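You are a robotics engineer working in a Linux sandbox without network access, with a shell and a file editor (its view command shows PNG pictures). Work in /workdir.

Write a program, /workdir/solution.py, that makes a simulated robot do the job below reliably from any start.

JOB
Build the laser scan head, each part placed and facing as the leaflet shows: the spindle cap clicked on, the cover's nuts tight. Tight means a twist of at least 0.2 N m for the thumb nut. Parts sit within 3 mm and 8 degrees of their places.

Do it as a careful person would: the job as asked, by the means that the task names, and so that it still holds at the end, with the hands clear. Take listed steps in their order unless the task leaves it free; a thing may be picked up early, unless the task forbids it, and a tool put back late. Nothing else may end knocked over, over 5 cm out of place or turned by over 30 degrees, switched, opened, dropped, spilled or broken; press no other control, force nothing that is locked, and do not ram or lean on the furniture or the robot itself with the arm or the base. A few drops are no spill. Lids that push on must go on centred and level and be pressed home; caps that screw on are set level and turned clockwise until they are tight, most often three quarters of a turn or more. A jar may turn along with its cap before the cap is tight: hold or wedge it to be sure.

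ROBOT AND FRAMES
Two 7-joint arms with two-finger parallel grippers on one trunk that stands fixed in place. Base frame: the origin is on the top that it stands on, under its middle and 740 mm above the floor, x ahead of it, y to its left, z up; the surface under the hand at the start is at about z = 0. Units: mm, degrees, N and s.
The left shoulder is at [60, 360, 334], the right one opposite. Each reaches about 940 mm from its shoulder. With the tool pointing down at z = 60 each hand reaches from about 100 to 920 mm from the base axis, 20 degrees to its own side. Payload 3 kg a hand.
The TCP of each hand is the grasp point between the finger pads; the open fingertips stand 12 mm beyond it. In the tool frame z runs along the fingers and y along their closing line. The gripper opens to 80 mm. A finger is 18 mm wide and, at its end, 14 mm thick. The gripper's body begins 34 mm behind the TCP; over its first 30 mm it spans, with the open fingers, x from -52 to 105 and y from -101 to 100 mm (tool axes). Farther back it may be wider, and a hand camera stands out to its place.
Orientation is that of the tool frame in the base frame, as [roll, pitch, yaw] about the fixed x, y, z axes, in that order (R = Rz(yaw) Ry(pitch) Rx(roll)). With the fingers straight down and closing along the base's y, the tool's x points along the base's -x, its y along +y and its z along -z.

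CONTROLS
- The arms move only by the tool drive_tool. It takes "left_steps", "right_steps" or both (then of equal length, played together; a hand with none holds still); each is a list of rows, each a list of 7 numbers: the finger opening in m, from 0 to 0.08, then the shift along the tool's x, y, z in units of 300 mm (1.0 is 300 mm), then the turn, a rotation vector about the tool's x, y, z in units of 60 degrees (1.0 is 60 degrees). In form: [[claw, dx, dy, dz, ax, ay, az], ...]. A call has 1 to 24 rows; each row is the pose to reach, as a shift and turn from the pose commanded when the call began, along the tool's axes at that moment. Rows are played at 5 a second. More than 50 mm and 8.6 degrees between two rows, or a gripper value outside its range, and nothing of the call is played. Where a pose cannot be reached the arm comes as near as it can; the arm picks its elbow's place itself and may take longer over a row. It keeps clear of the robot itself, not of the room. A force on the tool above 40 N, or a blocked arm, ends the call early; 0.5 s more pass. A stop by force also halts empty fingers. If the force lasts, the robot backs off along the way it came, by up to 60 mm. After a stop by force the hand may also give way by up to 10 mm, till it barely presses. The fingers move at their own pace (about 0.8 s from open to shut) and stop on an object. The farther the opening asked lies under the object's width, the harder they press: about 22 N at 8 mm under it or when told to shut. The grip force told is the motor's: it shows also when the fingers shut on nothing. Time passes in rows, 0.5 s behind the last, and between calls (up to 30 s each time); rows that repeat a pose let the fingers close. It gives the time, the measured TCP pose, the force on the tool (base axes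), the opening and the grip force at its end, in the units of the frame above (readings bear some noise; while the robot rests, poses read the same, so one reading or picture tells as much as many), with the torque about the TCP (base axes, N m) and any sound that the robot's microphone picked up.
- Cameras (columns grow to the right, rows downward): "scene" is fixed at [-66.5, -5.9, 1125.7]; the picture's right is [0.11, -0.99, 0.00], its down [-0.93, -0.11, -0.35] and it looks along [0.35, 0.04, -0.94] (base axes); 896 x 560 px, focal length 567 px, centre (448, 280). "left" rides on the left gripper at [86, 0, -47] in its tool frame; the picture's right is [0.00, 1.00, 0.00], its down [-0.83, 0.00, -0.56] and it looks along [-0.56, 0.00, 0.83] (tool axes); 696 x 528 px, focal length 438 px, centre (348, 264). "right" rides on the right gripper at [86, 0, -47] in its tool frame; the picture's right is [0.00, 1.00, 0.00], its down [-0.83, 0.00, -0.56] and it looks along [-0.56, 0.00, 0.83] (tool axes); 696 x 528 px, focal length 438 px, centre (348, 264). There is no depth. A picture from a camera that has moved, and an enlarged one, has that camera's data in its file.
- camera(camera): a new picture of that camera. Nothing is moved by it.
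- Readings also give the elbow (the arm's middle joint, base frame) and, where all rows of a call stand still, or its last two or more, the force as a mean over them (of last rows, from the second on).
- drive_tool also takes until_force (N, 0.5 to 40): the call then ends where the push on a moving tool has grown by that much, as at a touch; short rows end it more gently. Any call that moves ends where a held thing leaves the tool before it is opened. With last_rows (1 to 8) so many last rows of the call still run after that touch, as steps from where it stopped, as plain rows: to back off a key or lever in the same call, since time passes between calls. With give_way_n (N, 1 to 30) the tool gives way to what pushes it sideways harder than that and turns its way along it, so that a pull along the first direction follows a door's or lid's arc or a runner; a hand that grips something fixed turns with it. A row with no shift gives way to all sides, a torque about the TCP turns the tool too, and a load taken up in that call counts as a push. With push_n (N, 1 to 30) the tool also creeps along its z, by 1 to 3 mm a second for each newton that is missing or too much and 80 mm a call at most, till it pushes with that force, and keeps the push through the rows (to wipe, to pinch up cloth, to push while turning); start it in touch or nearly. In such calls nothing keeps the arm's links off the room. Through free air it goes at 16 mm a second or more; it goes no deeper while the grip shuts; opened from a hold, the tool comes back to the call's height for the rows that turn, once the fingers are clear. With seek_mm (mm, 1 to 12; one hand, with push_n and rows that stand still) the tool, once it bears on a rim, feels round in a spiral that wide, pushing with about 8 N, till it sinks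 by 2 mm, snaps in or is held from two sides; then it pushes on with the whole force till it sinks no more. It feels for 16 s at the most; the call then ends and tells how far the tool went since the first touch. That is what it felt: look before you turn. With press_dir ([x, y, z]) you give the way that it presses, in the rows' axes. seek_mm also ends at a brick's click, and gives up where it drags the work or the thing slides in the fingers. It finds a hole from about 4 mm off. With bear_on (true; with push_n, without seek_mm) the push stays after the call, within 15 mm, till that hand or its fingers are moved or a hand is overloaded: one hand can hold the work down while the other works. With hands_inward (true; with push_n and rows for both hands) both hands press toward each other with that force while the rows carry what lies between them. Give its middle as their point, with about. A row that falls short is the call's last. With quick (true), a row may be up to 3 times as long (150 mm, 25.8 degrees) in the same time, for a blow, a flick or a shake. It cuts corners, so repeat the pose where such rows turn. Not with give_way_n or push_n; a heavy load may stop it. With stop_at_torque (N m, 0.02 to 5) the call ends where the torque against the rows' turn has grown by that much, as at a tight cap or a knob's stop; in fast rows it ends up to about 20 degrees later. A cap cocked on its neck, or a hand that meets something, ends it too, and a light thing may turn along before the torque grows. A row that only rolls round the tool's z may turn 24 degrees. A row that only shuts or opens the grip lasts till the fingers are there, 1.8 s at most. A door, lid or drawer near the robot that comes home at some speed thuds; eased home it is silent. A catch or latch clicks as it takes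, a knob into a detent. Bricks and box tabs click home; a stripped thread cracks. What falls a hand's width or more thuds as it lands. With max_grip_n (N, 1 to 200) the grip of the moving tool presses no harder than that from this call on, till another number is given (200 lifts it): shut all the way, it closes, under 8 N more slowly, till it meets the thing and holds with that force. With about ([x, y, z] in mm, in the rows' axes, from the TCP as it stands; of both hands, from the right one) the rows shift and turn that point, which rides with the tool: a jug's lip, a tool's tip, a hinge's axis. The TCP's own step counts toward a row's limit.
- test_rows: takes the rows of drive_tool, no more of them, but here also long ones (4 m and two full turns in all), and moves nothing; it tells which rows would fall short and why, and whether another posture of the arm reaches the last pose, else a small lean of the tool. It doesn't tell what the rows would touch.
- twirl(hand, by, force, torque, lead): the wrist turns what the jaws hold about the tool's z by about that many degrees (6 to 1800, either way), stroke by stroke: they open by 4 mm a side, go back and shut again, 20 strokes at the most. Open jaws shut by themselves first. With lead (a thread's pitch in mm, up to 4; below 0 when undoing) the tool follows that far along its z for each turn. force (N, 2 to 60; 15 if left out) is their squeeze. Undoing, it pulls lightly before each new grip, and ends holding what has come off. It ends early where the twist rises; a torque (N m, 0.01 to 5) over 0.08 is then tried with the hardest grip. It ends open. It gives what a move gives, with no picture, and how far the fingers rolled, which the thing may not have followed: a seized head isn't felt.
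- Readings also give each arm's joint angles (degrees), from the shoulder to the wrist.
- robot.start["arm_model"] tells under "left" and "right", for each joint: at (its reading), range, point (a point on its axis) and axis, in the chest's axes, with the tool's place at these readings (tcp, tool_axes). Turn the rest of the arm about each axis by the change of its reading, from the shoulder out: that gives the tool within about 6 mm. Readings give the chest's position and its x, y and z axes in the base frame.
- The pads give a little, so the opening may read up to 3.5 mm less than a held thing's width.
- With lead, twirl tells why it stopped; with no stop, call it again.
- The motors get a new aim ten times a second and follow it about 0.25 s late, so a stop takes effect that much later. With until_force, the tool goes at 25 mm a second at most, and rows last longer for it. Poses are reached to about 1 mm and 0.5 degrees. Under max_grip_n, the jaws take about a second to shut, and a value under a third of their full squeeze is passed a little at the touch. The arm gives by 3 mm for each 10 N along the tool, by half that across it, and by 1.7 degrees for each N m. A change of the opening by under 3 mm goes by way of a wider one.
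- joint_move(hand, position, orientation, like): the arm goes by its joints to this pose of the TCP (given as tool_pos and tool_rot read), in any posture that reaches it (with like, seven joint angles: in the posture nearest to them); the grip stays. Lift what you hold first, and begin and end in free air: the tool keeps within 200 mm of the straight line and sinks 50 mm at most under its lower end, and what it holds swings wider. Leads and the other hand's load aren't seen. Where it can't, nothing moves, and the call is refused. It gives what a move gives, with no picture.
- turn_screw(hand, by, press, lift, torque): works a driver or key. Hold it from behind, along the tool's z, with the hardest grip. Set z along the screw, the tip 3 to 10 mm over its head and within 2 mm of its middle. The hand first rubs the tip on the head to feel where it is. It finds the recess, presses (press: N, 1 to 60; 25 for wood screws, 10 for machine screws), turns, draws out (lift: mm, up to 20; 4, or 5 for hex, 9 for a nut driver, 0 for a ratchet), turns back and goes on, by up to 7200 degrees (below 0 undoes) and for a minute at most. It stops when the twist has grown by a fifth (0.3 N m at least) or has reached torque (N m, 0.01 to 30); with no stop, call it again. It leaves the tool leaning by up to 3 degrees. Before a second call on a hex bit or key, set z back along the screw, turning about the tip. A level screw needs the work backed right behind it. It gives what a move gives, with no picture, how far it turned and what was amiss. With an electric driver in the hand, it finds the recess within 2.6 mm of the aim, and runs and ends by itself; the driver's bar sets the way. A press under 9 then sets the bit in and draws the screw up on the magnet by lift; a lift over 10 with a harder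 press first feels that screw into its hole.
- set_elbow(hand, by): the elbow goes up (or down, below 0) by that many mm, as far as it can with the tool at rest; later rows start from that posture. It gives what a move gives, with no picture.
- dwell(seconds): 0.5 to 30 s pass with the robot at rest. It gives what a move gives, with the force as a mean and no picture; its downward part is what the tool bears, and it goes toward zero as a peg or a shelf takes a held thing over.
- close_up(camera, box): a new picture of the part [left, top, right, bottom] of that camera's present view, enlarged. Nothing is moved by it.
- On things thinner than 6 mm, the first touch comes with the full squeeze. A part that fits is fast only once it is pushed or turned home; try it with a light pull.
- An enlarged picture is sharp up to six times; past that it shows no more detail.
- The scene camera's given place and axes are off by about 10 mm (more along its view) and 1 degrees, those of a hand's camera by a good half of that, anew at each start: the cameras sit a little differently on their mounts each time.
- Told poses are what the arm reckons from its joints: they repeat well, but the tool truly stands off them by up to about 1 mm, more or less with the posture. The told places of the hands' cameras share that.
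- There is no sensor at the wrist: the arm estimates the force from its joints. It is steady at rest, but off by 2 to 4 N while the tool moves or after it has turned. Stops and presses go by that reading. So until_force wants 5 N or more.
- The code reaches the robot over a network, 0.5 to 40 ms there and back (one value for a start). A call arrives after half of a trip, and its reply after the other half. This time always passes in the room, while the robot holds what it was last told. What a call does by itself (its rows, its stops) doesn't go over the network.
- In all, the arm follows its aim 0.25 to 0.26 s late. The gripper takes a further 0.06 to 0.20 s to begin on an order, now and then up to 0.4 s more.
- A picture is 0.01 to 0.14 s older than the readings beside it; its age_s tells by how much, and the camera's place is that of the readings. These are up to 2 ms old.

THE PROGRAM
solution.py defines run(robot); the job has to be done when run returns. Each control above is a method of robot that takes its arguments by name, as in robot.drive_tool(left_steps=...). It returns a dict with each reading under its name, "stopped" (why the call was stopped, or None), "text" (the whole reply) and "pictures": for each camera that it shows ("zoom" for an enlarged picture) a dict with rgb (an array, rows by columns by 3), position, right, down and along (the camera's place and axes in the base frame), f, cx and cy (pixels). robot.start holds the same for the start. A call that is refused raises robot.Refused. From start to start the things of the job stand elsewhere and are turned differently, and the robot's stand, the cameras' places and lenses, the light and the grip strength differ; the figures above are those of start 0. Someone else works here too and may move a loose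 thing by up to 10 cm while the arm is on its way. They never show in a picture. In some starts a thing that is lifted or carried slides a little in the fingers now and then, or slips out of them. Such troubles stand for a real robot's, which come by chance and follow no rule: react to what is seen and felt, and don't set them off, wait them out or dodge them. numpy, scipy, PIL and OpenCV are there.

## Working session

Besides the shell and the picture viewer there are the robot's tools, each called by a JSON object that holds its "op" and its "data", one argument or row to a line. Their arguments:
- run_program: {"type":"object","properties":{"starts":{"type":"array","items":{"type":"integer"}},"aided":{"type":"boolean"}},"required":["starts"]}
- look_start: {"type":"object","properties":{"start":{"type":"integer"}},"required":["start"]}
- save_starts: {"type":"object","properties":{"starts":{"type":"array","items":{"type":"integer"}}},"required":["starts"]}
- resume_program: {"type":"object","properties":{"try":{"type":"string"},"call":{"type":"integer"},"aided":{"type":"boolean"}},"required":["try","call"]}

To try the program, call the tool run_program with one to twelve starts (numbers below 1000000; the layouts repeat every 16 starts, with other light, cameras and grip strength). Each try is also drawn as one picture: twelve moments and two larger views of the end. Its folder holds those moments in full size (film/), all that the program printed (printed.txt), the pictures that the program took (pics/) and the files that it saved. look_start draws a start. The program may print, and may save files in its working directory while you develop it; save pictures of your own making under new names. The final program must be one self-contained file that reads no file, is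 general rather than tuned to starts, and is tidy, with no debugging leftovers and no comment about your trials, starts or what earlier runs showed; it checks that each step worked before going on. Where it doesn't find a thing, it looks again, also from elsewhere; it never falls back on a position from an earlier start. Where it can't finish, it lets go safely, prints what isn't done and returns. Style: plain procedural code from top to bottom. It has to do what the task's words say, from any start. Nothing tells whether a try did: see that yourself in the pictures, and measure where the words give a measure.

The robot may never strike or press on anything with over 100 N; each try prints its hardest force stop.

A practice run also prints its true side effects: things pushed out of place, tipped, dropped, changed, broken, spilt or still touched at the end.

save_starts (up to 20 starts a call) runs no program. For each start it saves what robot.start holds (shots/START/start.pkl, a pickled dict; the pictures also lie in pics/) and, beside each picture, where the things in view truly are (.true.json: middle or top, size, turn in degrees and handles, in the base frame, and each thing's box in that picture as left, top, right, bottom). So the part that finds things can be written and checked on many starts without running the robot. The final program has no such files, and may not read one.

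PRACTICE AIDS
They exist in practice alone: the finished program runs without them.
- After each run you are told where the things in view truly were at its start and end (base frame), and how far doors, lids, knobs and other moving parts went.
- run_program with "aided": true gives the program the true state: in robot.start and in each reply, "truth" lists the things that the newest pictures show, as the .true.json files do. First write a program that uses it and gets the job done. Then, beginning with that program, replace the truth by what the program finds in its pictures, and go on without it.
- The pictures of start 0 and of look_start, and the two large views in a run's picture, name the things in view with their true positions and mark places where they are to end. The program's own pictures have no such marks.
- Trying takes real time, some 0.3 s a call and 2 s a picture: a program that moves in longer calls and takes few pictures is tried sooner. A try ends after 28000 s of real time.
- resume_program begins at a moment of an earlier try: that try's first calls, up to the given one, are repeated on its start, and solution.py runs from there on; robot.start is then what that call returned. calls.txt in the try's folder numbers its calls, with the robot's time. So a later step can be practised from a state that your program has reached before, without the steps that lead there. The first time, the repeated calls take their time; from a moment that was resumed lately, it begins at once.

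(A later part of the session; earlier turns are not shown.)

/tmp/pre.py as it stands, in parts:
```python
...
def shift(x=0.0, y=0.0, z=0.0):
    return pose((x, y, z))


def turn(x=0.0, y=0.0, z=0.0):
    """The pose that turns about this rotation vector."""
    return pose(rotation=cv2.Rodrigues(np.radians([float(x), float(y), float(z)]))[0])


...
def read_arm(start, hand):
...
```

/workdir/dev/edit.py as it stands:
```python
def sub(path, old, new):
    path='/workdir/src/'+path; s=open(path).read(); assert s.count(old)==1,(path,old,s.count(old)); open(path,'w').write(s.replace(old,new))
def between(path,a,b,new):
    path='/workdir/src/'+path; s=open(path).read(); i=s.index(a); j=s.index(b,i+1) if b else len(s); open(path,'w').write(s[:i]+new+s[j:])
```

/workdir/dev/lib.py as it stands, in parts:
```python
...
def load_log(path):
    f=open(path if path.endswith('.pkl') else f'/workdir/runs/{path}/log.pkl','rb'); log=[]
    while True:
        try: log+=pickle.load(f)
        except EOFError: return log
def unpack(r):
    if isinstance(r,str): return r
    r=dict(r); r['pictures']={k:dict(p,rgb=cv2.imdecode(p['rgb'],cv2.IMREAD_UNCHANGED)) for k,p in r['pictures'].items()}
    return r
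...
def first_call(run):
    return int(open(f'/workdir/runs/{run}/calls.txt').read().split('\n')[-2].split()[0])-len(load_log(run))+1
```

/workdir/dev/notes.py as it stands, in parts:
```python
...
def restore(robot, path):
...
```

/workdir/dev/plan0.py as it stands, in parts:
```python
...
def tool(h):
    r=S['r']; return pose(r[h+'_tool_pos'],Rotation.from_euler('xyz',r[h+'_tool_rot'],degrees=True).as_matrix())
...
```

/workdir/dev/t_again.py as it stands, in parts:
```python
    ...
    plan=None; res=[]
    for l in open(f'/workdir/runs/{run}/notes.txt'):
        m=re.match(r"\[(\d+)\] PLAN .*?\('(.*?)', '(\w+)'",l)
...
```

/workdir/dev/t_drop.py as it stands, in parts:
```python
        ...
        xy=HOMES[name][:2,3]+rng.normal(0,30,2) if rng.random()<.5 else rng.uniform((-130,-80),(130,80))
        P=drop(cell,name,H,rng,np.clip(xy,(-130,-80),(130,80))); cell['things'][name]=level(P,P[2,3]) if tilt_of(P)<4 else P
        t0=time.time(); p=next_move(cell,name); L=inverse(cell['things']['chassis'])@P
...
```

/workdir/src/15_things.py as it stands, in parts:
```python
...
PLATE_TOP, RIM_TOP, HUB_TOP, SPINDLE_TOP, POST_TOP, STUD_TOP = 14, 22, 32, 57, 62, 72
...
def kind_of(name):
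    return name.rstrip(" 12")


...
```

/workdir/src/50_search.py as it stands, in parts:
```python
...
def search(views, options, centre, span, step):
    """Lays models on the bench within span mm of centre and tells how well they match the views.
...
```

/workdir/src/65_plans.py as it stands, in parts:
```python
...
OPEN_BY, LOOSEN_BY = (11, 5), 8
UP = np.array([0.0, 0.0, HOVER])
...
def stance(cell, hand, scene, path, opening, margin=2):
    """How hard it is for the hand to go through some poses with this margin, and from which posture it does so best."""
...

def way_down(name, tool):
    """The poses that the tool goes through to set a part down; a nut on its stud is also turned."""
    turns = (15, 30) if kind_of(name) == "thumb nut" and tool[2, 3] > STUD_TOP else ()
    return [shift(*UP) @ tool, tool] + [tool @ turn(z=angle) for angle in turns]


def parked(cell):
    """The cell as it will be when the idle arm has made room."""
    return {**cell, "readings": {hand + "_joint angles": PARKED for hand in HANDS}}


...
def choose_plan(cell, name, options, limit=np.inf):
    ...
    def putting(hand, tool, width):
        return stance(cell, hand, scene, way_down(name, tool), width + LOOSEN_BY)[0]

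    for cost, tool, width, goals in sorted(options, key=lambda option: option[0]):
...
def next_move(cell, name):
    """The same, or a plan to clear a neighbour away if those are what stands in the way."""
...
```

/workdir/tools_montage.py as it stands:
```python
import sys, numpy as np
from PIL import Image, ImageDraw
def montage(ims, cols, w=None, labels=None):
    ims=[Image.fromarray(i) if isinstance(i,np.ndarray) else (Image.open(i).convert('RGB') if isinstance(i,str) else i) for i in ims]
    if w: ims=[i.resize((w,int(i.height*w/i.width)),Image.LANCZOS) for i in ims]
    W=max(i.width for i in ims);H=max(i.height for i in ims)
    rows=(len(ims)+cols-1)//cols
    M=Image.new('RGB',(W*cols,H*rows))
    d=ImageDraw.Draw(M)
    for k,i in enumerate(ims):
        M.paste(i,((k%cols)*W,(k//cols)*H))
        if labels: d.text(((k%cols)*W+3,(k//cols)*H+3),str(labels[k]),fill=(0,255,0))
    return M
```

```bash
cd /workdir; sed -i 's/=level(P/=levelled(P/' dev/t_drop.py; cat dev/odd.py dev/stops.py; python dev/odd.py 032 | cut -c1-220; python dev/stops.py 032 | cut -c1-260; grep -h "click" runs/032_*/notes.txt
```

```text
"""prints the unusual lines of runs' notes"""
import sys,re,glob
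for f in sorted(glob.glob(f'/workdir/runs/{sys.argv[1]}*/notes.txt')):
    print('==',f.split('/')[-2]); name=''; strokes=[]
    for l in open(f):
        l=l.rstrip()
        if '] ' not in l or not l.startswith('['): continue
        w=l.split('] ',1)[1]; n=[float(x) for x in re.findall(r'-?\d+\.?\d*',w)]; odd=False
        aided='off truth' in w
        if w.startswith('PLAN'): name=w[5:].split(' (')[0].split(' None')[0]; odd='None' in w or "'seat'" not in w
        elif w.startswith('hold'): odd=n[0]<.5 or max(map(abs,n[1:4]))>2 or max(map(abs,n[4:7]))>2.5 or aided and max(map(abs,n[7:9]))>1.7
        elif w.startswith('chassis') and 'anew' not in w: odd=n[0]<.6 or max(map(abs,n[1:4]))>2
        elif w.startswith('find again'): m=n[1:] if 'nut' in w else n; odd=m[1]<.5 or aided and max(map(abs,m[2:4]))>1.7
        elif w.startswith('down'): odd=abs(n[2])>(3.2 if 'cap' in name else 1.4) and not 4.5<n[2]<7
        elif w.startswith('click'): odd='-v' in sys.argv or 'snap' not in w
        elif w.startswith('stroke'): strokes.append(w.split()[1:5])
        elif w.startswith('chassis anew'): odd=True
        elif w.startswith('seated'): odd=n[0]<.5 or max(map(abs,n[1:4]))>1.5
        elif w.startswith('shut'): odd=abs(n[0]-n[1])>1.9
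        elif w.startswith('mount'): odd=n[-1]>1
        elif w.startswith('sighting'): odd=n[1]<.5
        elif w.startswith(('REFUSED','STOPPED','LOST','SEEK','SLID','DOUBTED','leads','  lies','MOVED','TEST','SNAGGED','ASKEW')): odd=True
        if w.startswith('seated') and strokes: print('  strokes',strokes[0][1],[(s[0],s[2],s[3][0]) for s in strokes[-4:]]); strokes=[]
        if w.startswith('  lies'): odd=not last.startswith('  lies')
        if w.startswith('PLAN') and "'stand'" in w: odd=False
        last=w
        if odd: print(name[:8],re.sub(r'\s+',' ',re.sub(r'stopped in row.*?as the tool got','STOP',l))[:150])
exec(open('/workdir/dev/lib.py').read())
import glob
for f in sorted(glob.glob(f'/workdir/runs/{sys.argv[1]}*/log.pkl')):
    run=f.split('/')[-2]; log=load_log(run); n=first_call(run)+sum(isinstance(r,str) for _,_,r in log)-1
    for name,a,r in log:
        n+=not isinstance(r,str)
        if not isinstance(r,str):
            s=str(r.get('stopped'))
            if 'limit' in s or 'block' in s or 'Block' in s or r.get('heard'):
                h=a.get('hand') or ('left' if 'left_steps' in a else 'right')
                print(run,n,name,{k:v for k,v in a.items() if k in('push_n','until_force','stop_at_torque')},r.get(h+'_tool_pos'),r.get(h+'_wrist_force'),s[:90],r.get('heard'))
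== 032_start104
clear co [313] find again clear cover 80 0.13 at [ 239.56 -288.92 -0.34] yaw 98.6 tilt 0.0
clear co [349] chassis anew [(0.56, [0.9, 0.3]), (0.56, [1.0, 0.3])]
clear co [349] leads clear cover [(1040, [228.0, -340.0]), (1018, [226.0, -326.0]), (-328, [439.0, 50.0])]
clear co [359] lies False clear cover 2346 0.73 [ 0. -0.04 1. ] at [ 222.89 -333.3 0.15] yaw -81.4 tilt 2.1
clear co [359] PLAN clear cover ('clear cover', 'left', 'push', 4.0, 30.0, 150, [60.0, 48.0, 17.0, 82.0, 20.0, 57.0, -111.0])
clear co [374] MOVED 0.46 0.72 (np.float64(0.9348855993843633), np.float64(0.49901134446908896))
thumb nu [415] LOST thumb nut 1 0.0 None None
thumb nu [448] chassis anew [(0.56, [0.9, 0.2]), (0.55, [0.9, 0.2])]
thumb nu [448] leads thumb nut 1 [(861, [386.0, -157.0]), (-29, [584.0, 336.0]), (-54, [198.0, -65.0])]
thumb nu [468] lies False thumb nut 1 1014 0.7 [0. 0. 1.] at [ 386.93 -156.25 0.05] yaw 156.2 tilt 0.2
  strokes -70 [('1977', '141', 'N'), ('1997', '13', 'S'), ('2019', '22', 'S'), ('2040', '22', 'S')]
  strokes -70 [('1957', '129', 'S'), ('1977', '14', 'S'), ('1997', '9', 'S'), ('2017', '13', 'S')]
== 032_start107
spindle  [225] click 25 None [ 0.38 0.62 -4.91] [-2.8, -6.6, 25.2] None
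clear co [289] PLAN clear cover ('clear cover', 'left', 'push', 4.7, 30.0, 165, [73.0, 66.0, 8.0, 47.0, 8.0, 68.0, -98.0])
  strokes -70 [('1969', '141', 'N'), ('1989', '9', 'S'), ('2009', '16', 'S'), ('2029', '15', 'S')]
  strokes -70 [('1968', '141', 'N'), ('1988', '12', 'S'), ('2008', '16', 'S'), ('2031', '23', 'S')]
== 032_start108
beam sen [252] SLID 0.32 0.74
beam sen [252] hold 0.74 [0.03 0.46 5.19] [-0.33 0.82 -0.01] at [243.38 36.38 99.54] yaw -87.3 tilt 0.9
  strokes -70 [('1962', '134', 'S'), ('1982', '0', 'S'), ('2002', '1', 'S'), ('2022', '0', 'S')]
  strokes -70 [('1952', '126', 'S'), ('1972', '2', 'S'), ('1992', '2', 'S'), ('2012', '1', 'S')]
== 032_start109
spindle  [213] click 25 None [ 0.31 -0.5 -3.91] [-5.8, 13.1, 26.0] None
beam sen [258] SEEK stopped in row 2 (left hand): it sank and bears again, or is held from two sides; the commanded pose is now the measured one [0.48 0.24 0.0
clear co [301] PLAN clear cover ('clear cover', 'right', 'push', 16.0, 30.0, 150, [-82.0, -81.0, 96.0, 171.0, 65.0, 88.0, 106.0])
clear co [323] MOVED 0.23 0.69 (np.float64(4.2217404435598045), np.float64(0.2140067243328493))
  strokes -60 [('1883', '93', 'S'), ('1903', '13', 'S'), ('1935', '32', 'S'), ('1955', '4', 'S')]
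  strokes -30 [('1912', '71', 'S'), ('1932', '13', 'S'), ('1952', '13', 'S'), ('1972', '13', 'S')]
== 032_start110
beam sha [161] SLID 0.71 0.87
spindle  [234] click 25 None [ 0.37 -0.28 -3.09] [-0.9, 6.2, 23.6] None
  strokes -70 [('1902', '93', 'S'), ('1922', '5', 'S'), ('1942', '10', 'S'), ('1962', '15', 'S')]
  strokes -70 [('1927', '112', 'S'), ('1950', '23', 'S'), ('1975', '24', 'S'), ('1995', '2', 'S')]
== 032_start111
  strokes -70 [('1931', '101', 'S'), ('1951', '11', 'S'), ('1971', '10', 'S'), ('1991', '12', 'S')]
  strokes -5 [('1870', '106', 'S'), ('1890', '9', 'S'), ('1910', '12', 'S'), ('1930', '6', 'S')]
== 032_start114
polygon  [200] find again polygon mirror -354 0.02 at [401.23 158.85 0.33] yaw 43.7 tilt 0.0
polygon  [235] chassis anew [(0.79, [0.3, 0.2]), (0.79, [0.3, 0.2])]
polygon  [235] leads polygon mirror [(1412, [370.0, 213.0]), (-76, [247.0, 85.0]), (-97, [561.0, -371.0])]
polygon  [257] lies False polygon mirror 1133 0.71 [0. 0.01 1. ] at [371.44 212.58 0.36] yaw -137.9 tilt 0.3
  strokes -69 [('1926', '98', 'S'), ('1946', '14', 'S'), ('1966', '8', 'S'), ('1986', '7', 'S')]
thumb nu [563] chassis 0.27 [-1.8 -3.72 -0.06] [ 0.07 0.03 -0.4 ]
thumb nu [596] chassis anew [(0.67, [4.3, 1.3]), (0.67, [4.3, 1.3])]
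thumb nu [596] leads thumb nut 2 [(-42, [413.0, 50.0]), (-49, [125.0, -54.0]), (-58, [424.0, -17.0])]
thumb nu [616] lies False thumb nut 2 908 0.77 [ 0. -0. 1.] at [146.67 -70.5 66.19] yaw 103.2 tilt 0.1
032_start104 231 drive_tool {'push_n': 25} [371.2, -3.6, 73.4] [-6.5, -5.9, 24.1] None snap
032_start107 220 drive_tool {'until_force': 10} [312.3, -100.6, 62.1] [0.1, -1.2, -2.1] stopped in row 8 (right hand): the force on the tool changed by as much as was asked; the  snap
032_start108 233 drive_tool {'push_n': 25} [272.4, -133.9, 74.9] [-2.0, 8.3, 25.0] None snap
032_start109 209 drive_tool {} [316.5, -224.9, 64.5] [1.1, 1.5, -0.1] None snap
032_start110 230 drive_tool {} [182.9, -132.8, 62.4] [0.3, -0.1, -2.6] None snap
032_start111 250 drive_tool {'push_n': 25} [142.4, -101.2, 73.7] [-1.3, 9.7, 24.0] None snap
032_start111 394 drive_tool {} [123.8, -157.6, 83.3] [-0.1, 0.9, -1.7] stopped in row 1 (left hand): the force on the tool passed its limit at 40 N (the readings None
032_start111 460 drive_tool {} [331.3, -9.5, 82.7] [0.5, 4.9, -6.1] stopped in row 1 (left hand): the force on the tool passed its limit at 40 N (the readings None
032_start114 299 drive_tool {'push_n': 25} [361.0, -70.6, 73.6] [2.0, 0.5, 0.8] stopped in row 3 (right hand): the force on the tool passed its limit at 40 N (the reading snap
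032_start114 524 drive_tool {} [148.5, -65.7, 82.4] [-0.4, -1.2, 0.6] stopped in row 1 (right hand): the force on the tool passed its limit at 40 N (the reading None
032_start114 540 drive_tool {} [148.7, -68.2, 81.9] [-7.6, -16.3, 34.5] stopped in row 8 (right hand): the force on the tool passed its limit at 40 N (the reading None
032_start114 541 drive_tool {} [148.9, -68.4, 81.0] [-0.9, -0.2, 0.0] stopped in row 1 (right hand): the force on the tool passed its limit at 40 N (the reading None
032_start114 551 drive_tool {'stop_at_torque': 0.35} [146.8, -70.6, 81.4] [-1.5, -1.1, -5.9] stopped in row 20 (right hand): the force on the tool passed its limit at 40 N (the readin None
032_start114 552 drive_tool {} [147.7, -70.7, 80.3] [-1.8, -1.8, -0.2] stopped in row 1 (right hand): the force on the tool passed its limit at 40 N (the reading None
[231] click 25 None [ 0.5   0.18 -5.28] [-6.5, -5.9, 24.1] snap
[225] click 25 None [ 0.38  0.62 -4.91] [-2.8, -6.6, 25.2] None
[233] click 25 None [ 0.45 -0.53 -5.06] [-2.0, 8.3, 25.0] snap
[213] click 25 None [ 0.31 -0.5  -3.91] [-5.8, 13.1, 26.0] None
[234] click 25 None [ 0.37 -0.28 -3.09] [-0.9, 6.2, 23.6] None
[250] click 25 None [ 0.37 -0.36 -4.49] [-1.3, 9.7, 24.0] snap
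[299] click 25 stopped in row 3 (right hand): the force on the tool passed its limit at 40 N (the readings are from after the stop); the commanded pose is now the measured one [ 0.79 -0.16 -4.62] [2.0, 0.5, 0.8] snap
```

View /workdir/runs/032_start111/film.png

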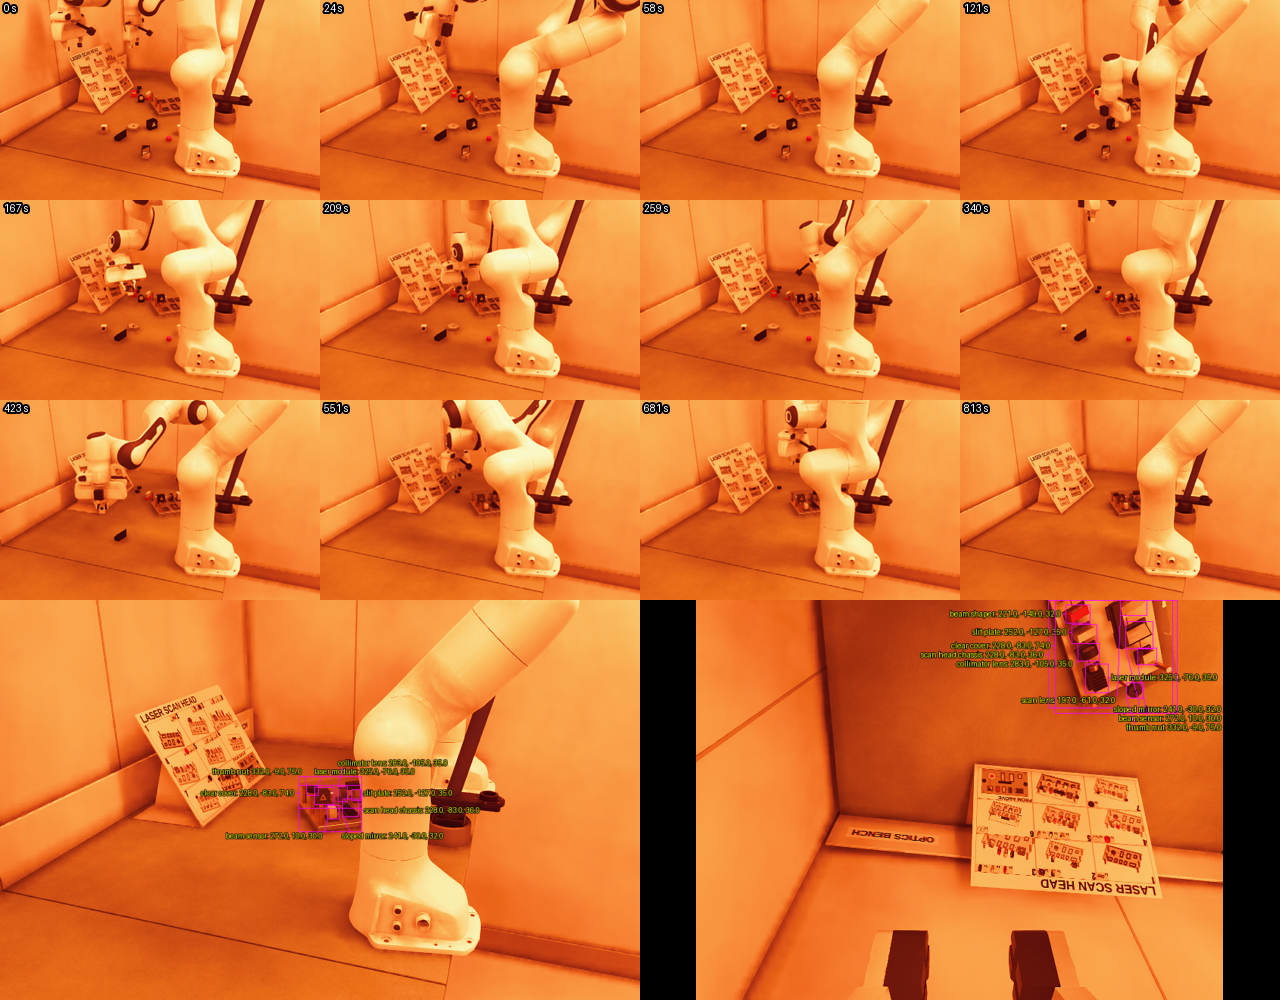

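```bash
cd /workdir && cat > dev/j2.py <<'E'
exec(open('/workdir/dev/lib.py').read())
run,a,b=sys.argv[1],int(sys.argv[2]),int(sys.argv[3])
log=load_log(run); n=first_call(run)+sum(isinstance(r,str) for _,_,r in log)-1
for name,args,r in log:
    n+=not isinstance(r,str)
    if a<=n<=b and not isinstance(r,str) and 'left_tool_pos' in r:
        h='left' if 'left_steps' in args or args.get('hand')=='left' else 'right'
        rows=args.get(h+'_steps')
        d='' if not rows else f'{len(rows)}r open {rows[-1][0]*1000:.0f} d {np.round(np.array(rows[-1][1:4])*300,1)} roll {rows[-1][6]*60:.0f}'
        print(n,name[:5],h[0],d,'|',r[h+'_tool_pos'],np.round(r[h+'_tool_rot']).astype(int).tolist(),np.round(r[h+'_joint angles']).astype(int).tolist(),r[h+'_wrist_force'],r[h+'_grip_width'],(r['stopped'] or '')[11:60],r.get('heard') or '')
E
python dev/j2.py 032_start114 510 562; grep "^\[5[0-6]" runs/032_start114/notes.txt | cut -c1-170
```

```text
512 drive r 9r open 0 d [0 0 0] roll 70 | [149.9, -65.8, 88.1] [-180, 0, 172] [11, -8, 72, 170, 32, 15, 59] [-1.5, -9.5, 7.0] 24.5  
513 drive r 1r open 34 d [0 0 0] roll 0 | [149.9, -65.8, 88.1] [-180, 0, 172] [11, -8, 72, 170, 32, 14, 59] [1.6, -1.2, -0.6] 33.5  
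516 drive r 8r open 38 d [0 0 0] roll -140 | [149.8, -63.9, 88.2] [180, 0, -48] [33, -5, 44, 171, 14, 12, -68] [0.4, -2.0, -1.4] 38.3  
517 drive r 1r open 38 d [0.1 0.7 5. ] roll 0 | [148.9, -64.6, 83.4] [-180, 0, -48] [32, -3, 45, 172, 11, 10, -66] [0.1, -1.8, -2.0] 38.3  
518 drive r 8r open 0 d [0 0 0] roll 140 | [149.0, -65.6, 82.8] [-180, 0, 172] [12, -5, 69, 171, 22, 11, 66] [1.5, -0.1, -7.8] 24.7  
519 drive r 8r open 38 d [0 0 0] roll -140 | [149.7, -64.0, 83.7] [-180, 0, -48] [32, -3, 45, 172, 12, 10, -67] [0.8, -1.2, -1.7] 37.6  
520 drive r 1r open 38 d [0.4 0.9 0.5] roll 0 | [149.5, -65.9, 83.4] [180, 0, -48] [32, -3, 45, 172, 12, 11, -67] [-0.3, 0.2, -2.3] 37.6  
521 drive r 8r open 0 d [0 0 0] roll 140 | [149.2, -65.8, 83.1] [-180, 0, 172] [12, -5, 68, 171, 22, 11, 67] [1.7, -1.7, 1.4] 24.8  
522 drive r 8r open 38 d [0 0 0] roll -140 | [148.9, -65.6, 82.8] [-180, 0, -48] [33, -3, 44, 172, 12, 10, -67] [-0.2, -0.2, -2.0] 38.0  
523 drive r 8r open 0 d [0 0 0] roll 140 | [148.6, -65.8, 82.5] [-180, 0, 172] [12, -5, 68, 171, 22, 11, 67] [1.0, -0.6, -0.8] 25.6  
524 drive r 8r open 38 d [0 0 0] roll -140 | [148.5, -65.7, 82.4] [180, 0, 172] [12, -5, 68, 171, 22, 11, 67] [-0.4, -1.2, 0.6] 26.6 row 1 (right hand): the force on the tool passed  
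525 drive r 21r open 38 d [-0.7  0.2 -0.7] roll -140 | [149.2, -65.7, 82.6] [180, 0, -48] [32, -3, 44, 172, 12, 11, -67] [0.1, 1.0, -2.2] 37.6  
526 drive r 8r open 0 d [0 0 0] roll 140 | [148.4, -65.7, 83.0] [180, 0, 172] [13, -5, 67, 171, 24, 12, 66] [-5.5, -2.9, 2.2] 25.9  
527 drive r 8r open 38 d [0 0 0] roll -140 | [149.6, -65.9, 83.6] [180, 0, -47] [33, -3, 44, 172, 12, 11, -68] [0.6, 0.0, -3.6] 38.0  
528 drive r 8r open 0 d [0 0 0] roll 141 | [148.0, -66.6, 82.7] [180, 0, 172] [14, -5, 66, 171, 23, 11, 66] [-6.9, -4.3, 8.8] 26.1  
529 drive r 8r open 38 d [0 0 0] roll -140 | [149.5, -66.2, 82.8] [180, 0, -48] [33, -3, 44, 172, 12, 11, -67] [0.5, 1.2, -3.5] 38.2  
530 drive r 8r open 0 d [0 0 0] roll 140 | [148.8, -67.0, 83.0] [-180, 0, 172] [14, -5, 66, 171, 23, 11, 66] [-2.0, -8.1, 3.7] 25.9  
531 drive r 8r open 38 d [0 0 0] roll -140 | [149.6, -65.6, 83.0] [180, 0, -48] [33, -3, 43, 172, 11, 11, -67] [-1.4, -1.2, -1.6] 38.0  
532 drive r 1r open 38 d [ 0.4  1.1 -0.2] roll 1 | [148.5, -66.8, 83.7] [180, 0, -48] [34, -3, 43, 172, 13, 11, -67] [0.9, -0.8, -1.7] 38.0  
533 drive r 8r open 0 d [0 0 0] roll 140 | [148.8, -66.9, 83.3] [180, 0, 172] [13, -5, 68, 171, 24, 11, 65] [0.9, -1.9, 0.0] 25.6  
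534 drive r 8r open 38 d [0 0 0] roll -140 | [148.8, -66.4, 83.1] [180, 0, -47] [34, -3, 43, 172, 13, 11, -68] [-1.2, -1.2, -2.4] 37.6  
535 drive r 8r open 0 d [0 0 0] roll 141 | [149.2, -67.7, 82.8] [-180, 0, 171] [13, -5, 67, 171, 23, 12, 66] [1.3, -0.6, -1.1] 25.0  
536 drive r 8r open 38 d [0 0 0] roll -141 | [149.0, -66.3, 83.6] [180, 0, -47] [34, -3, 43, 172, 12, 11, -68] [-0.6, 0.7, -3.4] 38.0  
537 drive r 1r open 38 d [0.6 0.6 0.5] roll 1 | [148.9, -67.1, 83.2] [-180, 0, -48] [34, -3, 43, 172, 12, 10, -66] [0.3, -0.6, -1.7] 38.0  
538 drive r 8r open 0 d [0 0 0] roll 140 | [148.6, -69.1, 82.3] [-180, 0, 172] [14, -5, 67, 172, 23, 11, 66] [5.2, 1.6, -6.3] 24.5  
539 drive r 8r open 38 d [0 0 0] roll -140 | [148.8, -67.4, 83.0] [-180, 0, -47] [34, -3, 42, 172, 11, 10, -67] [0.8, -0.5, -1.7] 38.3  
540 drive r 8r open 0 d [0 0 0] roll 141 | [148.7, -68.2, 81.9] [-180, 0, -164] [20, -4, 58, 172, 16, 10, 46] [-7.6, -16.3, 34.5] 24.7 row 8 (right hand): the force on the tool passed  
541 drive r 7r open 38 d [0 0 0] roll -116 | [148.9, -68.4, 81.0] [180, 0, -164] [20, -3, 58, 172, 16, 10, 46] [-0.9, -0.2, 0.0] 38.5 row 1 (right hand): the force on the tool passed  
542 drive r 17r open 38 d [-0.2  0.5 -2.2] roll -116 | [148.7, -67.8, 83.2] [180, 0, -48] [36, -3, 41, 172, 12, 11, -67] [0.4, 0.2, -1.7] 37.4  
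543 drive r 8r open 0 d [0 0 0] roll 140 | [148.3, -69.5, 81.5] [180, 0, 172] [20, -4, 59, 172, 19, 10, 68] [-11.2, -13.2, 25.9] 26.3  
544 drive r 8r open 38 d [0 0 0] roll -140 | [149.0, -68.4, 82.7] [-180, 0, -48] [37, -3, 39, 172, 9, 10, -64] [0.8, 0.1, -3.4] 38.2  
545 drive r 22r open 0 d [0 0 0] roll 140 | [147.8, -69.6, 81.9] [-180, 0, -64] [36, -3, 40, 172, 10, 10, -50] [-2.0, -3.1, 6.4] 25.9 row 4 (right hand): the torque grew by the amount 
546 drive r 2r open 38 d [0 0 0] roll -16 | [148.1, -69.3, 81.8] [180, 0, -48] [38, -3, 38, 172, 9, 10, -65] [0.2, -0.5, 2.6] 38.0  
547 drive r 1r open 38 d [-0.3 -0.7 -1.4] roll 0 | [148.1, -69.3, 83.5] [180, 0, -49] [38, -4, 38, 172, 11, 11, -65] [0.7, -0.4, 1.0] 38.0  
548 drive r 21r open 0 d [0 0 0] roll 139 | [148.0, -69.6, 83.0] [-180, 0, 172] [24, -4, 55, 172, 19, 11, 68] [-0.2, -2.5, 2.4] 24.5  
549 drive r 8r open 38 d [0 0 0] roll -140 | [147.9, -68.4, 83.7] [180, 0, -48] [41, -3, 36, 172, 10, 11, -66] [-1.4, -1.0, 1.5] 38.3  
550 drive r 1r open 38 d [0.8 0.1 0.6] roll 0 | [148.1, -69.7, 82.5] [-180, 0, -49] [41, -3, 36, 173, 11, 10, -66] [0.3, 0.0, 2.3] 38.3  
551 drive r 21r open 0 d [0 0 0] roll 139 | [146.8, -70.6, 81.4] [180, 0, -167] [28, -4, 51, 173, 16, 10, 50] [-1.5, -1.1, -5.9] 24.5 row 20 (right hand): the force on the tool passed 
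552 drive r 7r open 38 d [0 0 0] roll -119 | [147.7, -70.7, 80.3] [180, 0, -167] [27, -3, 51, 173, 14, 9, 51] [-1.8, -1.8, -0.2] 25.4 row 1 (right hand): the force on the tool passed  
553 drive r 18r open 38 d [-1.   0.9 -2.8] roll -119 | [147.6, -69.9, 83.2] [180, 0, -48] [42, -3, 34, 172, 11, 11, -66] [-1.1, 0.0, -2.2] 38.3  
554 drive r 22r open 0 d [0 0 0] roll 140 | [148.5, -70.7, 82.5] [-180, 0, 172] [26, -4, 53, 172, 18, 11, 69] [2.1, -0.5, -5.1] 25.9  
555 drive r 8r open 38 d [0 0 0] roll -140 | [148.0, -69.9, 83.7] [180, 0, -48] [44, -3, 33, 172, 10, 11, -66] [0.1, -0.7, -0.8] 38.0  
556 drive r 22r open 0 d [0 0 0] roll 140 | [147.3, -70.6, 82.9] [180, 0, -52] [43, -3, 33, 173, 10, 10, -62] [-2.4, 2.6, 1.9] 25.2 row 3 (right hand): the torque grew by the amount 
557 drive r 2r open 38 d [0 0 0] roll -4 | [147.6, -70.6, 82.9] [180, 0, -48] [44, -3, 32, 173, 12, 11, -67] [-2.4, 1.1, 1.5] 38.2  
558 drive r 22r open 0 d [0 0 0] roll 140 | [147.5, -70.9, 82.8] [180, 0, -53] [44, -3, 33, 173, 11, 10, -62] [-0.8, -3.4, 7.8] 24.5 row 4 (right hand): the torque grew by the amount 
559 drive r 2r open 38 d [0 0 0] roll -5 | [147.6, -70.8, 82.8] [180, 0, -48] [44, -3, 32, 173, 11, 10, -66] [2.9, -1.5, -1.1] 38.5  
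560 drive r 22r open 0 d [0 0 0] roll 140 | [147.3, -70.7, 82.7] [180, 0, -54] [43, -3, 33, 173, 11, 10, -60] [-0.4, 3.1, 1.4] 24.5 row 4 (right hand): the torque grew by the amount 
561 drive r 1r open 38 d [0 0 0] roll 0 | [147.4, -70.6, 82.7] [-180, 0, -54] [44, -3, 33, 173, 11, 10, -61] [-0.5, -0.5, 1.3] 38.5  
562 drive r 4r open 38 d [ -0.2   0.  -90. ] roll 0 | [146.9, -71.2, 172.6] [-180, 0, -54] [52, -29, 27, 172, 22, 36, -68] [-1.0, -0.4, 0.4] 38.5  
[51] sighting right 51503 0.83
[53] sighting right 39698 0.84
[55] sighting right 27749 0.8
[501] lifted 25.2 [1.3, 0.2, 1.0] None
[505] chassis 0.83 [ 0.07 -0.15 -0.07] [-0.21 -0.03 -0.06]
[505] hold 0.71 [ 0.05 -0.23  0.57] [ 0.02 -0.08 -0.06] at [150.16 -65.53 155.27] yaw 44.2 tilt 0.1
[507] chassis 0.8 [ 0.15  0.   -0.07] [ 0.02 -0.01  0.03]
[507] hold 0.73 [-0.14 -0.18  0.2 ] [ 0.03  0.02 -0.09] at [148.68 -64.1   82.87] yaw 44.3 tilt 0.1
[509] on stud [ 0.33 -0.34  5.52] [ 0.11 -0.42 16.83]
[515] roll room -70.0 70.0
[518] stroke 140 -70 140 None [-0.21  1.18 -0.35] [1.5, -0.1, -7.8] 24.7 0 None
[521] stroke 280 -70 140 None [ 0.02  0.85 -0.05] [1.7, -1.7, 1.4] 24.8 0 None
[540] stroke 1380 -71 116 stopped in row 8 (right hand): the force on the tool passed its limit at 40 N (the readings are from after the stop); the commanded pose is now 
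[545] stroke 1540 -70 16 STOP [-0.59 -1.5  -1.26] [-2.0, -3.1, 6.4] 25.9 1 None
[548] stroke 1680 -69 139 None [-0.3   1.03 -0.16] [-0.2, -2.5, 2.4] 24.5 1 None
[551] stroke 1798 -69 119 stopped in row 20 (right hand): the force on the tool passed its limit at 40 N (the readings are from after the stop); the commanded pose is now
[554] stroke 1939 -70 140 None [ 0.18  1.08 -0.66] [2.1, -0.5, -5.1] 25.9 2 None
[556] stroke 1959 -70 5 STOP [ 0.28 -1.18 -0.25] [-2.4, 2.6, 1.9] 25.2 2 None
[558] stroke 1979 -70 5 STOP [-0.08 -0.7  -0.35] [-0.8, -3.4, 7.8] 24.5 2 None
[560] stroke 1999 -70 6 STOP [ 0.19 -0.39 -0.45] [-0.4, 3.1, 1.4] 24.5 2 None
[563] chassis 0.27 [-1.8  -3.72 -0.06] [ 0.07  0.03 -0.4 ]
```

```bash
cd /workdir && python dev/j2.py 032_start111 388 400; python dev/j2.py 032_start111 448 466
```

```text
388 drive l 1r open 38 d [ 0.6 -0.   6.2] roll 0 | [123.8, -158.6, 83.5] [180, 0, 159] [92, 21, -8, 133, 6, 26, 58] [-0.3, -2.1, 1.2] 38.4  
389 drive l 8r open 0 d [0 0 0] roll 140 | [123.3, -158.5, 83.1] [-180, 0, 19] [63, 22, 18, 132, -15, 27, -67] [0.9, 2.1, -1.3] 25.0  
390 drive l 8r open 38 d [0 0 0] roll -140 | [123.8, -158.6, 83.4] [-180, 0, 160] [91, 21, -7, 133, 6, 26, 59] [-1.0, -2.1, 2.3] 38.1  
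391 drive l 8r open 0 d [0 0 0] roll 141 | [123.5, -158.2, 82.9] [180, 0, 19] [64, 22, 17, 132, -14, 27, -68] [0.0, 0.3, 0.3] 25.6  
392 drive l 8r open 38 d [0 0 0] roll -140 | [123.2, -158.8, 83.0] [-180, 0, 160] [92, 22, -8, 133, 7, 26, 58] [-1.4, -2.3, 2.4] 37.8  
393 drive l 8r open 0 d [0 0 0] roll 140 | [123.9, -158.0, 83.0] [180, 0, 19] [64, 22, 18, 133, -16, 26, -67] [3.7, 1.3, -0.9] 25.9  
394 drive l 8r open 38 d [0 0 0] roll -141 | [123.8, -157.6, 83.3] [180, 0, 18] [63, 22, 18, 132, -16, 27, -68] [-0.1, 0.9, -1.7] 29.8 row 1 (left hand): the force on the tool passed i 
395 drive l 21r open 38 d [-0.7  0.5  0.1] roll -141 | [123.0, -157.8, 82.6] [-180, 0, 160] [90, 21, -7, 133, 6, 26, 59] [-0.3, -2.3, 1.7] 37.8  
396 drive l 8r open 0 d [0 0 0] roll 140 | [124.8, -158.3, 82.2] [-180, 0, 19] [62, 23, 19, 132, -16, 27, -67] [6.4, 0.4, -2.4] 26.2  
397 drive l 8r open 38 d [0 0 0] roll -140 | [122.8, -157.8, 82.5] [180, 0, 160] [89, 21, -6, 133, 5, 26, 59] [-1.0, -3.5, 1.7] 38.4  
398 drive l 1r open 38 d [-0.8 -0.5 -0.7] roll 0 | [123.5, -159.4, 84.0] [-180, 0, 159] [89, 21, -6, 132, 5, 26, 59] [-1.1, -2.8, 1.9] 38.4  
399 drive l 8r open 0 d [0 0 0] roll 140 | [123.9, -158.9, 83.7] [180, 0, 19] [61, 23, 20, 132, -17, 27, -66] [1.1, 2.0, -1.5] 26.2  
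400 drive l 8r open 38 d [0 0 0] roll -140 | [123.8, -159.1, 83.6] [-180, 0, 160] [88, 21, -5, 133, 4, 26, 60] [-0.7, -1.2, 1.5] 38.1  
449 drive l 14r open 0 d [0 0 0] roll 125 | [332.3, -9.4, 89.5] [-180, 0, 91] [30, 14, 22, 145, -14, 22, -26] [-1.9, 7.9, -4.0] 25.9  
450 drive l 1r open 35 d [0 0 0] roll 0 | [332.3, -9.4, 89.5] [-180, 0, 91] [30, 14, 22, 145, -14, 22, -26] [-0.4, 4.5, -5.0] 34.9  
453 drive l 7r open 38 d [0 0 0] roll -130 | [332.4, -10.0, 89.9] [-180, 0, -139] [53, 13, 1, 145, -1, 21, 95] [-0.2, 0.1, 0.4] 37.8  
454 drive l 1r open 38 d [-0.1  0.8  7. ] roll 0 | [332.3, -9.1, 83.0] [180, 0, -140] [52, 14, 1, 145, 0, 21, 94] [-0.9, 0.1, 0.1] 37.8  
455 drive l 8r open 0 d [0 0 0] roll 140 | [332.2, -9.6, 82.7] [180, 0, 80] [26, 16, 25, 144, -19, 22, -32] [1.2, 2.8, -5.8] 25.9  
456 drive l 8r open 38 d [0 0 0] roll -140 | [332.3, -9.3, 82.9] [180, 0, -139] [52, 14, 2, 145, -1, 21, 95] [-0.3, -0.1, -0.9] 37.8  
457 drive l 8r open 0 d [0 0 0] roll 141 | [332.1, -9.6, 82.5] [-180, 0, 80] [25, 16, 26, 144, -19, 22, -32] [0.7, 4.9, -5.5] 26.2  
458 drive l 8r open 38 d [0 0 0] roll -140 | [332.3, -9.6, 83.0] [-180, 0, -139] [52, 14, 2, 145, -2, 21, 96] [-1.3, 0.0, -0.8] 38.1  
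459 drive l 8r open 0 d [0 0 0] roll 140 | [332.1, -9.4, 82.8] [180, 0, 80] [24, 16, 26, 144, -19, 22, -32] [0.8, 5.0, -5.4] 26.2  
460 drive l 8r open 38 d [0 0 0] roll -140 | [331.3, -9.5, 82.7] [180, 0, 81] [24, 16, 26, 144, -19, 22, -32] [0.5, 4.9, -6.1] 32.0 row 1 (left hand): the force on the tool passed i 
461 drive l 21r open 38 d [ 0.2  0.8 -0.2] roll -140 | [332.1, -9.4, 82.9] [180, 0, -140] [50, 14, 3, 145, -1, 21, 95] [-1.2, -0.4, 0.2] 38.1  
462 drive l 8r open 0 d [0 0 0] roll 140 | [332.3, -9.3, 82.5] [180, 0, 81] [24, 16, 26, 144, -20, 22, -31] [0.4, 4.1, -5.5] 26.2  
463 drive l 8r open 38 d [0 0 0] roll -140 | [332.6, -9.2, 84.5] [180, 0, -139] [50, 14, 3, 145, -1, 21, 95] [-1.3, 1.1, -0.4] 38.1  
464 drive l 1r open 38 d [0.4 0.1 1.6] roll 0 | [331.6, -9.6, 81.8] [-180, 0, -140] [50, 14, 3, 145, -3, 20, 96] [-1.2, 0.5, -0.5] 38.1  
465 drive l 8r open 0 d [0 0 0] roll 140 | [332.1, -9.1, 81.6] [-180, 0, 80] [23, 17, 27, 144, -21, 22, -31] [-1.5, 8.6, -6.1] 25.9  
466 drive l 8r open 38 d [0 0 0] roll -140 | [332.1, -9.7, 81.5] [-180, 0, -138] [51, 15, 2, 145, -3, 21, 98] [-1.4, -0.3, -0.8] 38.1  
```

```bash
cd /workdir && cat > /tmp/nuts2.py <<'E'
exec(open('/workdir/dev/lib.py').read())
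import re
for f in sorted(glob.glob('/workdir/runs/03[12]*/log.pkl')+glob.glob('/workdir/runs/028*/log.pkl')):
    run=f.split('/')[-2]; log=load_log(run); n=-1; R={}
    if run.endswith('114'): print(read_arm(log[0][2],'right')['range'].round(1).tolist())
    for name,a,r in log:
        n+=not isinstance(r,str)
        if not isinstance(r,str) and 'left_tool_pos' in r: R[n]=(a,{k:v for k,v in r.items() if k!='pictures'})
    del log
    notes=open(f.replace('log.pkl','notes.txt')).read().split('\n'); plan=None
    for i,l in enumerate(notes):
        if 'PLAN thumb' in l: plan=l
        if 'roll room' in l:
            a=int(l[1:l.index(']')]); b=next(int(x[1:x.index(']')]) for x in notes[i+1:] if 'stroke' not in x)
            h='left' if "'left'" in plan else 'right'
            rs=[R[k][1] for k in range(a,b-1) if k in R]
            J=np.array([r[h+'_joint angles'] for r in rs]); F=np.array([r[h+'_wrist_force'] for r in rs]); P=np.array([r[h+'_tool_pos'] for r in rs])
            print(run,h[0],re.search(r"', ([\d.]+),",plan).group(1),l.split('room')[1],'j4',J[:,3].max(),'j6',J[:,5].min(),'F',np.linalg.norm(F,axis=1).max().round(),'drift',np.linalg.norm(P[-3:,:2].mean(0)-P[1:4,:2].mean(0)).round(1),'stops',sum('limit' in str(r['stopped']) for r in rs),P[2,:2].round())
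E
python /tmp/nuts2.py
```

```text
031_start100 l 1.6  -70.0 70.0 j4 161.4 j6 13.8 F 5.0 drift 0.7 stops 0 [312.  90.]
031_start100 l 1.4  -70.0 70.0 j4 126.2 j6 28.8 F 7.0 drift 2.2 stops 0 [ 255. -159.]
031_start101 r 1.6  -70.0 70.0 j4 142.1 j6 21.6 F 7.0 drift 0.6 stops 0 [164. 105.]
031_start101 l 1.5  -25.0 115.0 j4 134.6 j6 25.2 F 7.0 drift 1.3 stops 0 [364. -54.]
031_start102 r 1.6  -85.0 55.0 j4 142.3 j6 21.8 F 7.0 drift 0.9 stops 0 [356.  10.]
031_start102 l 2.0  -15.0 35.0 j4 164.9 j6 12.6 F 29.0 drift 4.1 stops 1 [100.  10.]
031_start103 r 1.6  -70.0 70.0 j4 141.9 j6 22.0 F 5.0 drift 0.8 stops 0 [366.   5.]
031_start103 l 1.7  -65.0 45.0 j4 157.1 j6 15.5 F 7.0 drift 1.0 stops 0 [113. -31.]
031_start106 r 1.6  -95.0 45.0 j4 152.9 j6 17.2 F 9.0 drift 0.3 stops 0 [364. -75.]
031_start106 l 1.5  -65.0 75.0 j4 149.5 j6 18.7 F 5.0 drift 1.2 stops 0 [108. -73.]
031_start96 r 3.5  -35.0 40.0 j4 169.4 j6 10.5 F 14.0 drift 2.3 stops 0 [ 92. -37.]
031_start96 l 1.4  -45.0 95.0 j4 133.0 j6 25.9 F 9.0 drift 0.4 stops 0 [343. -79.]
031_start97 r 3.5  -70.0 70.0 j4 169.8 j6 10.7 F 6.0 drift 0.8 stops 0 [ 331. -186.]
031_start97 r 1.5  -70.0 70.0 j4 134.7 j6 25.1 F 6.0 drift 0.2 stops 0 [341.  69.]
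031_start98 r 3.8  -70.0 70.0 j4 141.9 j6 21.7 F 6.0 drift 0.6 stops 0 [402. -28.]
031_start98 l 1.5  -10.0 130.0 j4 150.0 j6 17.9 F 6.0 drift 0.8 stops 0 [148. -64.]
031_start99 l 1.5  0.0 140.0 j4 113.3 j6 34.5 F 6.0 drift 1.2 stops 0 [ 328. -190.]
031_start99 l 1.7  -70.0 70.0 j4 158.3 j6 15.1 F 11.0 drift 3.6 stops 0 [314.  65.]
032_start104 l 1.5  -70.0 70.0 j4 139.8 j6 22.9 F 5.0 drift 0.5 stops 0 [419.  32.]
032_start104 r 1.5  -70.0 70.0 j4 154.9 j6 16.4 F 6.0 drift 0.7 stops 0 [163.  33.]
032_start107 r 3.1  -70.0 70.0 j4 168.3 j6 11.2 F 8.0 drift 0.9 stops 0 [ 322. -160.]
032_start107 r 1.5  -70.0 70.0 j4 122.5 j6 30.5 F 10.0 drift 0.8 stops 0 [441.  66.]
032_start108 r 6.6  -70.0 70.0 j4 173.2 j6 10.0 F 10.0 drift 2.1 stops 0 [ 305. -183.]
032_start108 r 1.5  -70.0 70.0 j4 139.0 j6 22.9 F 8.0 drift 0.6 stops 0 [291.  73.]
032_start109 l 1.4  -60.0 80.0 j4 108.6 j6 36.6 F 5.0 drift 0.8 stops 0 [ 367. -194.]
032_start109 l 2.2  -30.0 85.0 j4 131.1 j6 26.6 F 6.0 drift 0.7 stops 0 [ 112. -168.]
032_start110 l 1.4  -70.0 70.0 j4 123.3 j6 30.1 F 5.0 drift 0.2 stops 0 [ 202. -190.]
032_start110 r 1.6  -70.0 70.0 j4 143.5 j6 20.9 F 8.0 drift 0.4 stops 0 [276.  55.]
032_start111 l 1.4  -70.0 70.0 j4 132.9 j6 25.7 F 9.0 drift 0.5 stops 1 [ 123. -158.]
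032_start111 l 1.5  -5.0 135.0 j4 145.3 j6 20.3 F 11.0 drift 0.7 stops 1 [332. -10.]
[[-164.0, 164.0], [-99.0, 99.0], [-164.0, 164.0], [6.0, 174.0], [-164.0, 164.0], [-33.0, 179.0], [-209.0, 119.0]]
032_start114 r 5.1  -70.0 70.0 j4 141.8 j6 21.8 F 6.0 drift 1.0 stops 0 [402. -28.]
032_start114 r 5.9  -70.0 70.0 j4 172.8 j6 9.4 F 39.0 drift 6.2 stops 5 [149. -66.]
```

```bash
cd /workdir && cat > /tmp/e4.py <<'E'
exec(open('/workdir/dev/edit.py').read())
sub('65_plans.py','''        return stance(cell, hand, scene, way_down(name, tool), width + LOOSEN_BY)[0]
''','''        return stance(cell, hand, scene, way_down(name, tool), width + LOOSEN_BY)[0] * (3 if on_stud(name, tool) else 1)
''')
between('65_plans.py','def way_down(','def parked(','''def on_stud(name, tool):
    return kind_of(name) == "thumb nut" and tool[2, 3] > STUD_TOP


def way_down(name, tool):
    """The poses that the tool goes through to set a part down; a nut on its stud is also turned."""
    return [shift(*UP) @ tool, tool] + [tool @ turn(z=angle) for angle in (15, 30) if on_stud(name, tool)]


''')
E
python /tmp/e4.py; cat > /tmp/p.py <<'E'
exec(open('/workdir/dev/lib.py').read())
for run in ('032_start114','032_start108','032_start107','031_start96','031_start97','031_start102'):
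    N=[l for l in open(f'/workdir/runs/{run}/notes.txt') if 'PLAN thumb' in l]
    for l in N:
        cell=restore(None,f'/workdir/runs/{run}/ck_{l[1:l.index("]")]}.pkl'); name=l.split('PLAN ')[1].split(' (')[0]
        t=time.time(); p=next_move(cell,name); print(run,l.strip()[:80],'->',p['hand'],p['deed'],round(p['cost'],1),round(time.time()-t),'s')
E
python /tmp/p.py; ls runs/032_start110/ | grep ck_2; python dev/j2.py 032_start110 226 240
```

```text
032_start114 [424] PLAN thumb nut 1 ('thumb nut 1', 'right', 'seat', 5.1, 36.5, 180, [-1.0, 1 -> right seat 7.6 1 s
032_start114 [490] PLAN thumb nut 2 ('thumb nut 2', 'right', 'seat', 5.9, 36.5, 180, [0.0, 13 -> right stand 5.7 19 s
032_start108 [337] PLAN thumb nut 1 ('thumb nut 1', 'right', 'seat', 6.6, 36.5, 180, [-3.0, 4 -> right stand 5.4 19 s
032_start108 [405] PLAN thumb nut 2 ('thumb nut 2', 'left', 'stand', 8.3, 36.5, 150, [70.0, 2 -> left stand 10.8 16 s
032_start108 [426] PLAN thumb nut 2 ('thumb nut 2', 'right', 'seat', 1.5, 36.5, 180, [67.0, 2 -> right seat 4.0 3 s
032_start107 [341] PLAN thumb nut 1 ('thumb nut 1', 'right', 'seat', 3.1, 36.5, 180, [8.0, 14 -> right seat 8.6 2 s
032_start107 [405] PLAN thumb nut 2 ('thumb nut 2', 'right', 'seat', 1.5, 36.5, 180, [-8.0, 1 -> right seat 3.9 3 s
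031_start96 [390] PLAN thumb nut 1 ('thumb nut 1', 'right', 'seat', 3.5, 36.5, 180, [-1.0, 8 -> right seat 9.8 28 s
031_start96 [489] PLAN thumb nut 2 ('thumb nut 2', 'left', 'seat', 1.4, 36.5, 180, [54.0, 41 -> left seat 3.9 2 s
031_start97 [345] PLAN thumb nut 1 ('thumb nut 1', 'right', 'seat', 3.5, 36.5, 180, [-2.0, 1 -> right stand 4.5 19 s
031_start97 [411] PLAN thumb nut 2 ('thumb nut 2', 'right', 'seat', 1.5, 36.5, 180, [10.0, 1 -> right seat 4.0 2 s
031_start97 [472] PLAN thumb nut 2 ('thumb nut 2', 'right', 'seat', 1.5, 36.5, 180, [4.0, 17 -> right seat 4.0 2 s
031_start102 [458] PLAN thumb nut 1 ('thumb nut 1', 'right', 'seat', 1.6, 36.5, 180, [1.0, 6. -> right seat 4.1 2 s
031_start102 [527] PLAN thumb nut 2 ('thumb nut 2', 'left', 'seat', 2.0, 36.5, 180, [46.0, 37 -> left seat 5.5 1 s
ck_209.pkl
ck_237.pkl
ck_258.pkl
ck_281.pkl
226 drive l 3r open 0 d [ 0.2  0.8 69.5] roll 0 | [183.2, -133.8, 81.5] [-180, 0, 73] [73, 20, 3, 135, -2, 25, -29] [1.2, 0.5, 1.0] 19.0  
228 drive l 1r open 0 d [ 0.5 -0.7  6.9] roll 0 | [183.1, -133.0, 74.2] [180, 0, 73] [73, 21, 2, 135, -3, 24, -28] [-2.0, -0.1, 0.6] 19.0  
229 drive l 8r open 0 d [-0.3 -0.5 15.1] roll 0 | [182.8, -132.9, 62.3] [180, 0, 73] [73, 23, 2, 135, -4, 22, -28] [0.4, 2.5, 5.7] 19.0  
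230 drive l 1r open 28 d [0 0 0] roll 0 | [182.9, -132.8, 62.4] [180, 0, 73] [73, 23, 2, 135, -4, 22, -28] [0.3, -0.1, -2.6] 27.8  snap
231 drive l 1r open 28 d [ -1.1   0.1 -23.5] roll 0 | [181.6, -134.3, 82.9] [180, 0, 73] [73, 20, 3, 136, -3, 25, -29] [1.3, 0.6, -2.7] 27.8  
232 drive l 1r open 0 d [0 0 0] roll 0 | [181.6, -134.3, 82.7] [180, 0, 73] [73, 20, 3, 136, -3, 25, -29] [1.3, 0.9, -2.0] 0.0  
233 drive l 2r open 0 d [0.6 0.8 4.8] roll -0 | [182.8, -133.9, 77.4] [180, 0, 73] [73, 20, 3, 135, -3, 24, -28] [-1.0, -0.4, 2.0] 0.0  
234 drive l 4r open 0 d [0 0 0] roll 0 | [182.9, -134.2, 74.8] [180, 0, 73] [72, 21, 3, 135, -3, 23, -28] [-0.9, 6.2, 23.6] 0.0  
235 drive l 1r open 0 d [  0.1  -0.4 -11.1] roll 0 | [182.6, -133.2, 76.5] [180, 0, 73] [73, 21, 3, 135, -4, 24, -28] [0.8, -0.9, 0.6] 0.0  
236 drive l 4r open 0 d [  0.8   0.6 -90. ] roll 0 | [183.2, -133.7, 166.7] [180, 0, 73] [71, 8, 5, 135, -2, 36, -29] [-0.8, -2.1, -1.0] 0.0  
238 drive l 1r open 33 d [0 0 0] roll 0 | [183.1, -133.5, 166.8] [180, 0, 73] [71, 8, 5, 135, -2, 36, -29] [-0.8, -2.2, -0.7] 33.1  
239 joint l  | [398.7, 142.4, 142.7] [-175, -7, 157] [35, -1, -3, 152, 11, 36, 0] [-1.7, -0.7, -1.0] 33.1  
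240 joint l  | [346.3, 414.6, 115.6] [180, -15, -118] [-22, -11, 10, 168, 23, 35, 28] [-1.0, -0.9, -0.5] 33.1  
```

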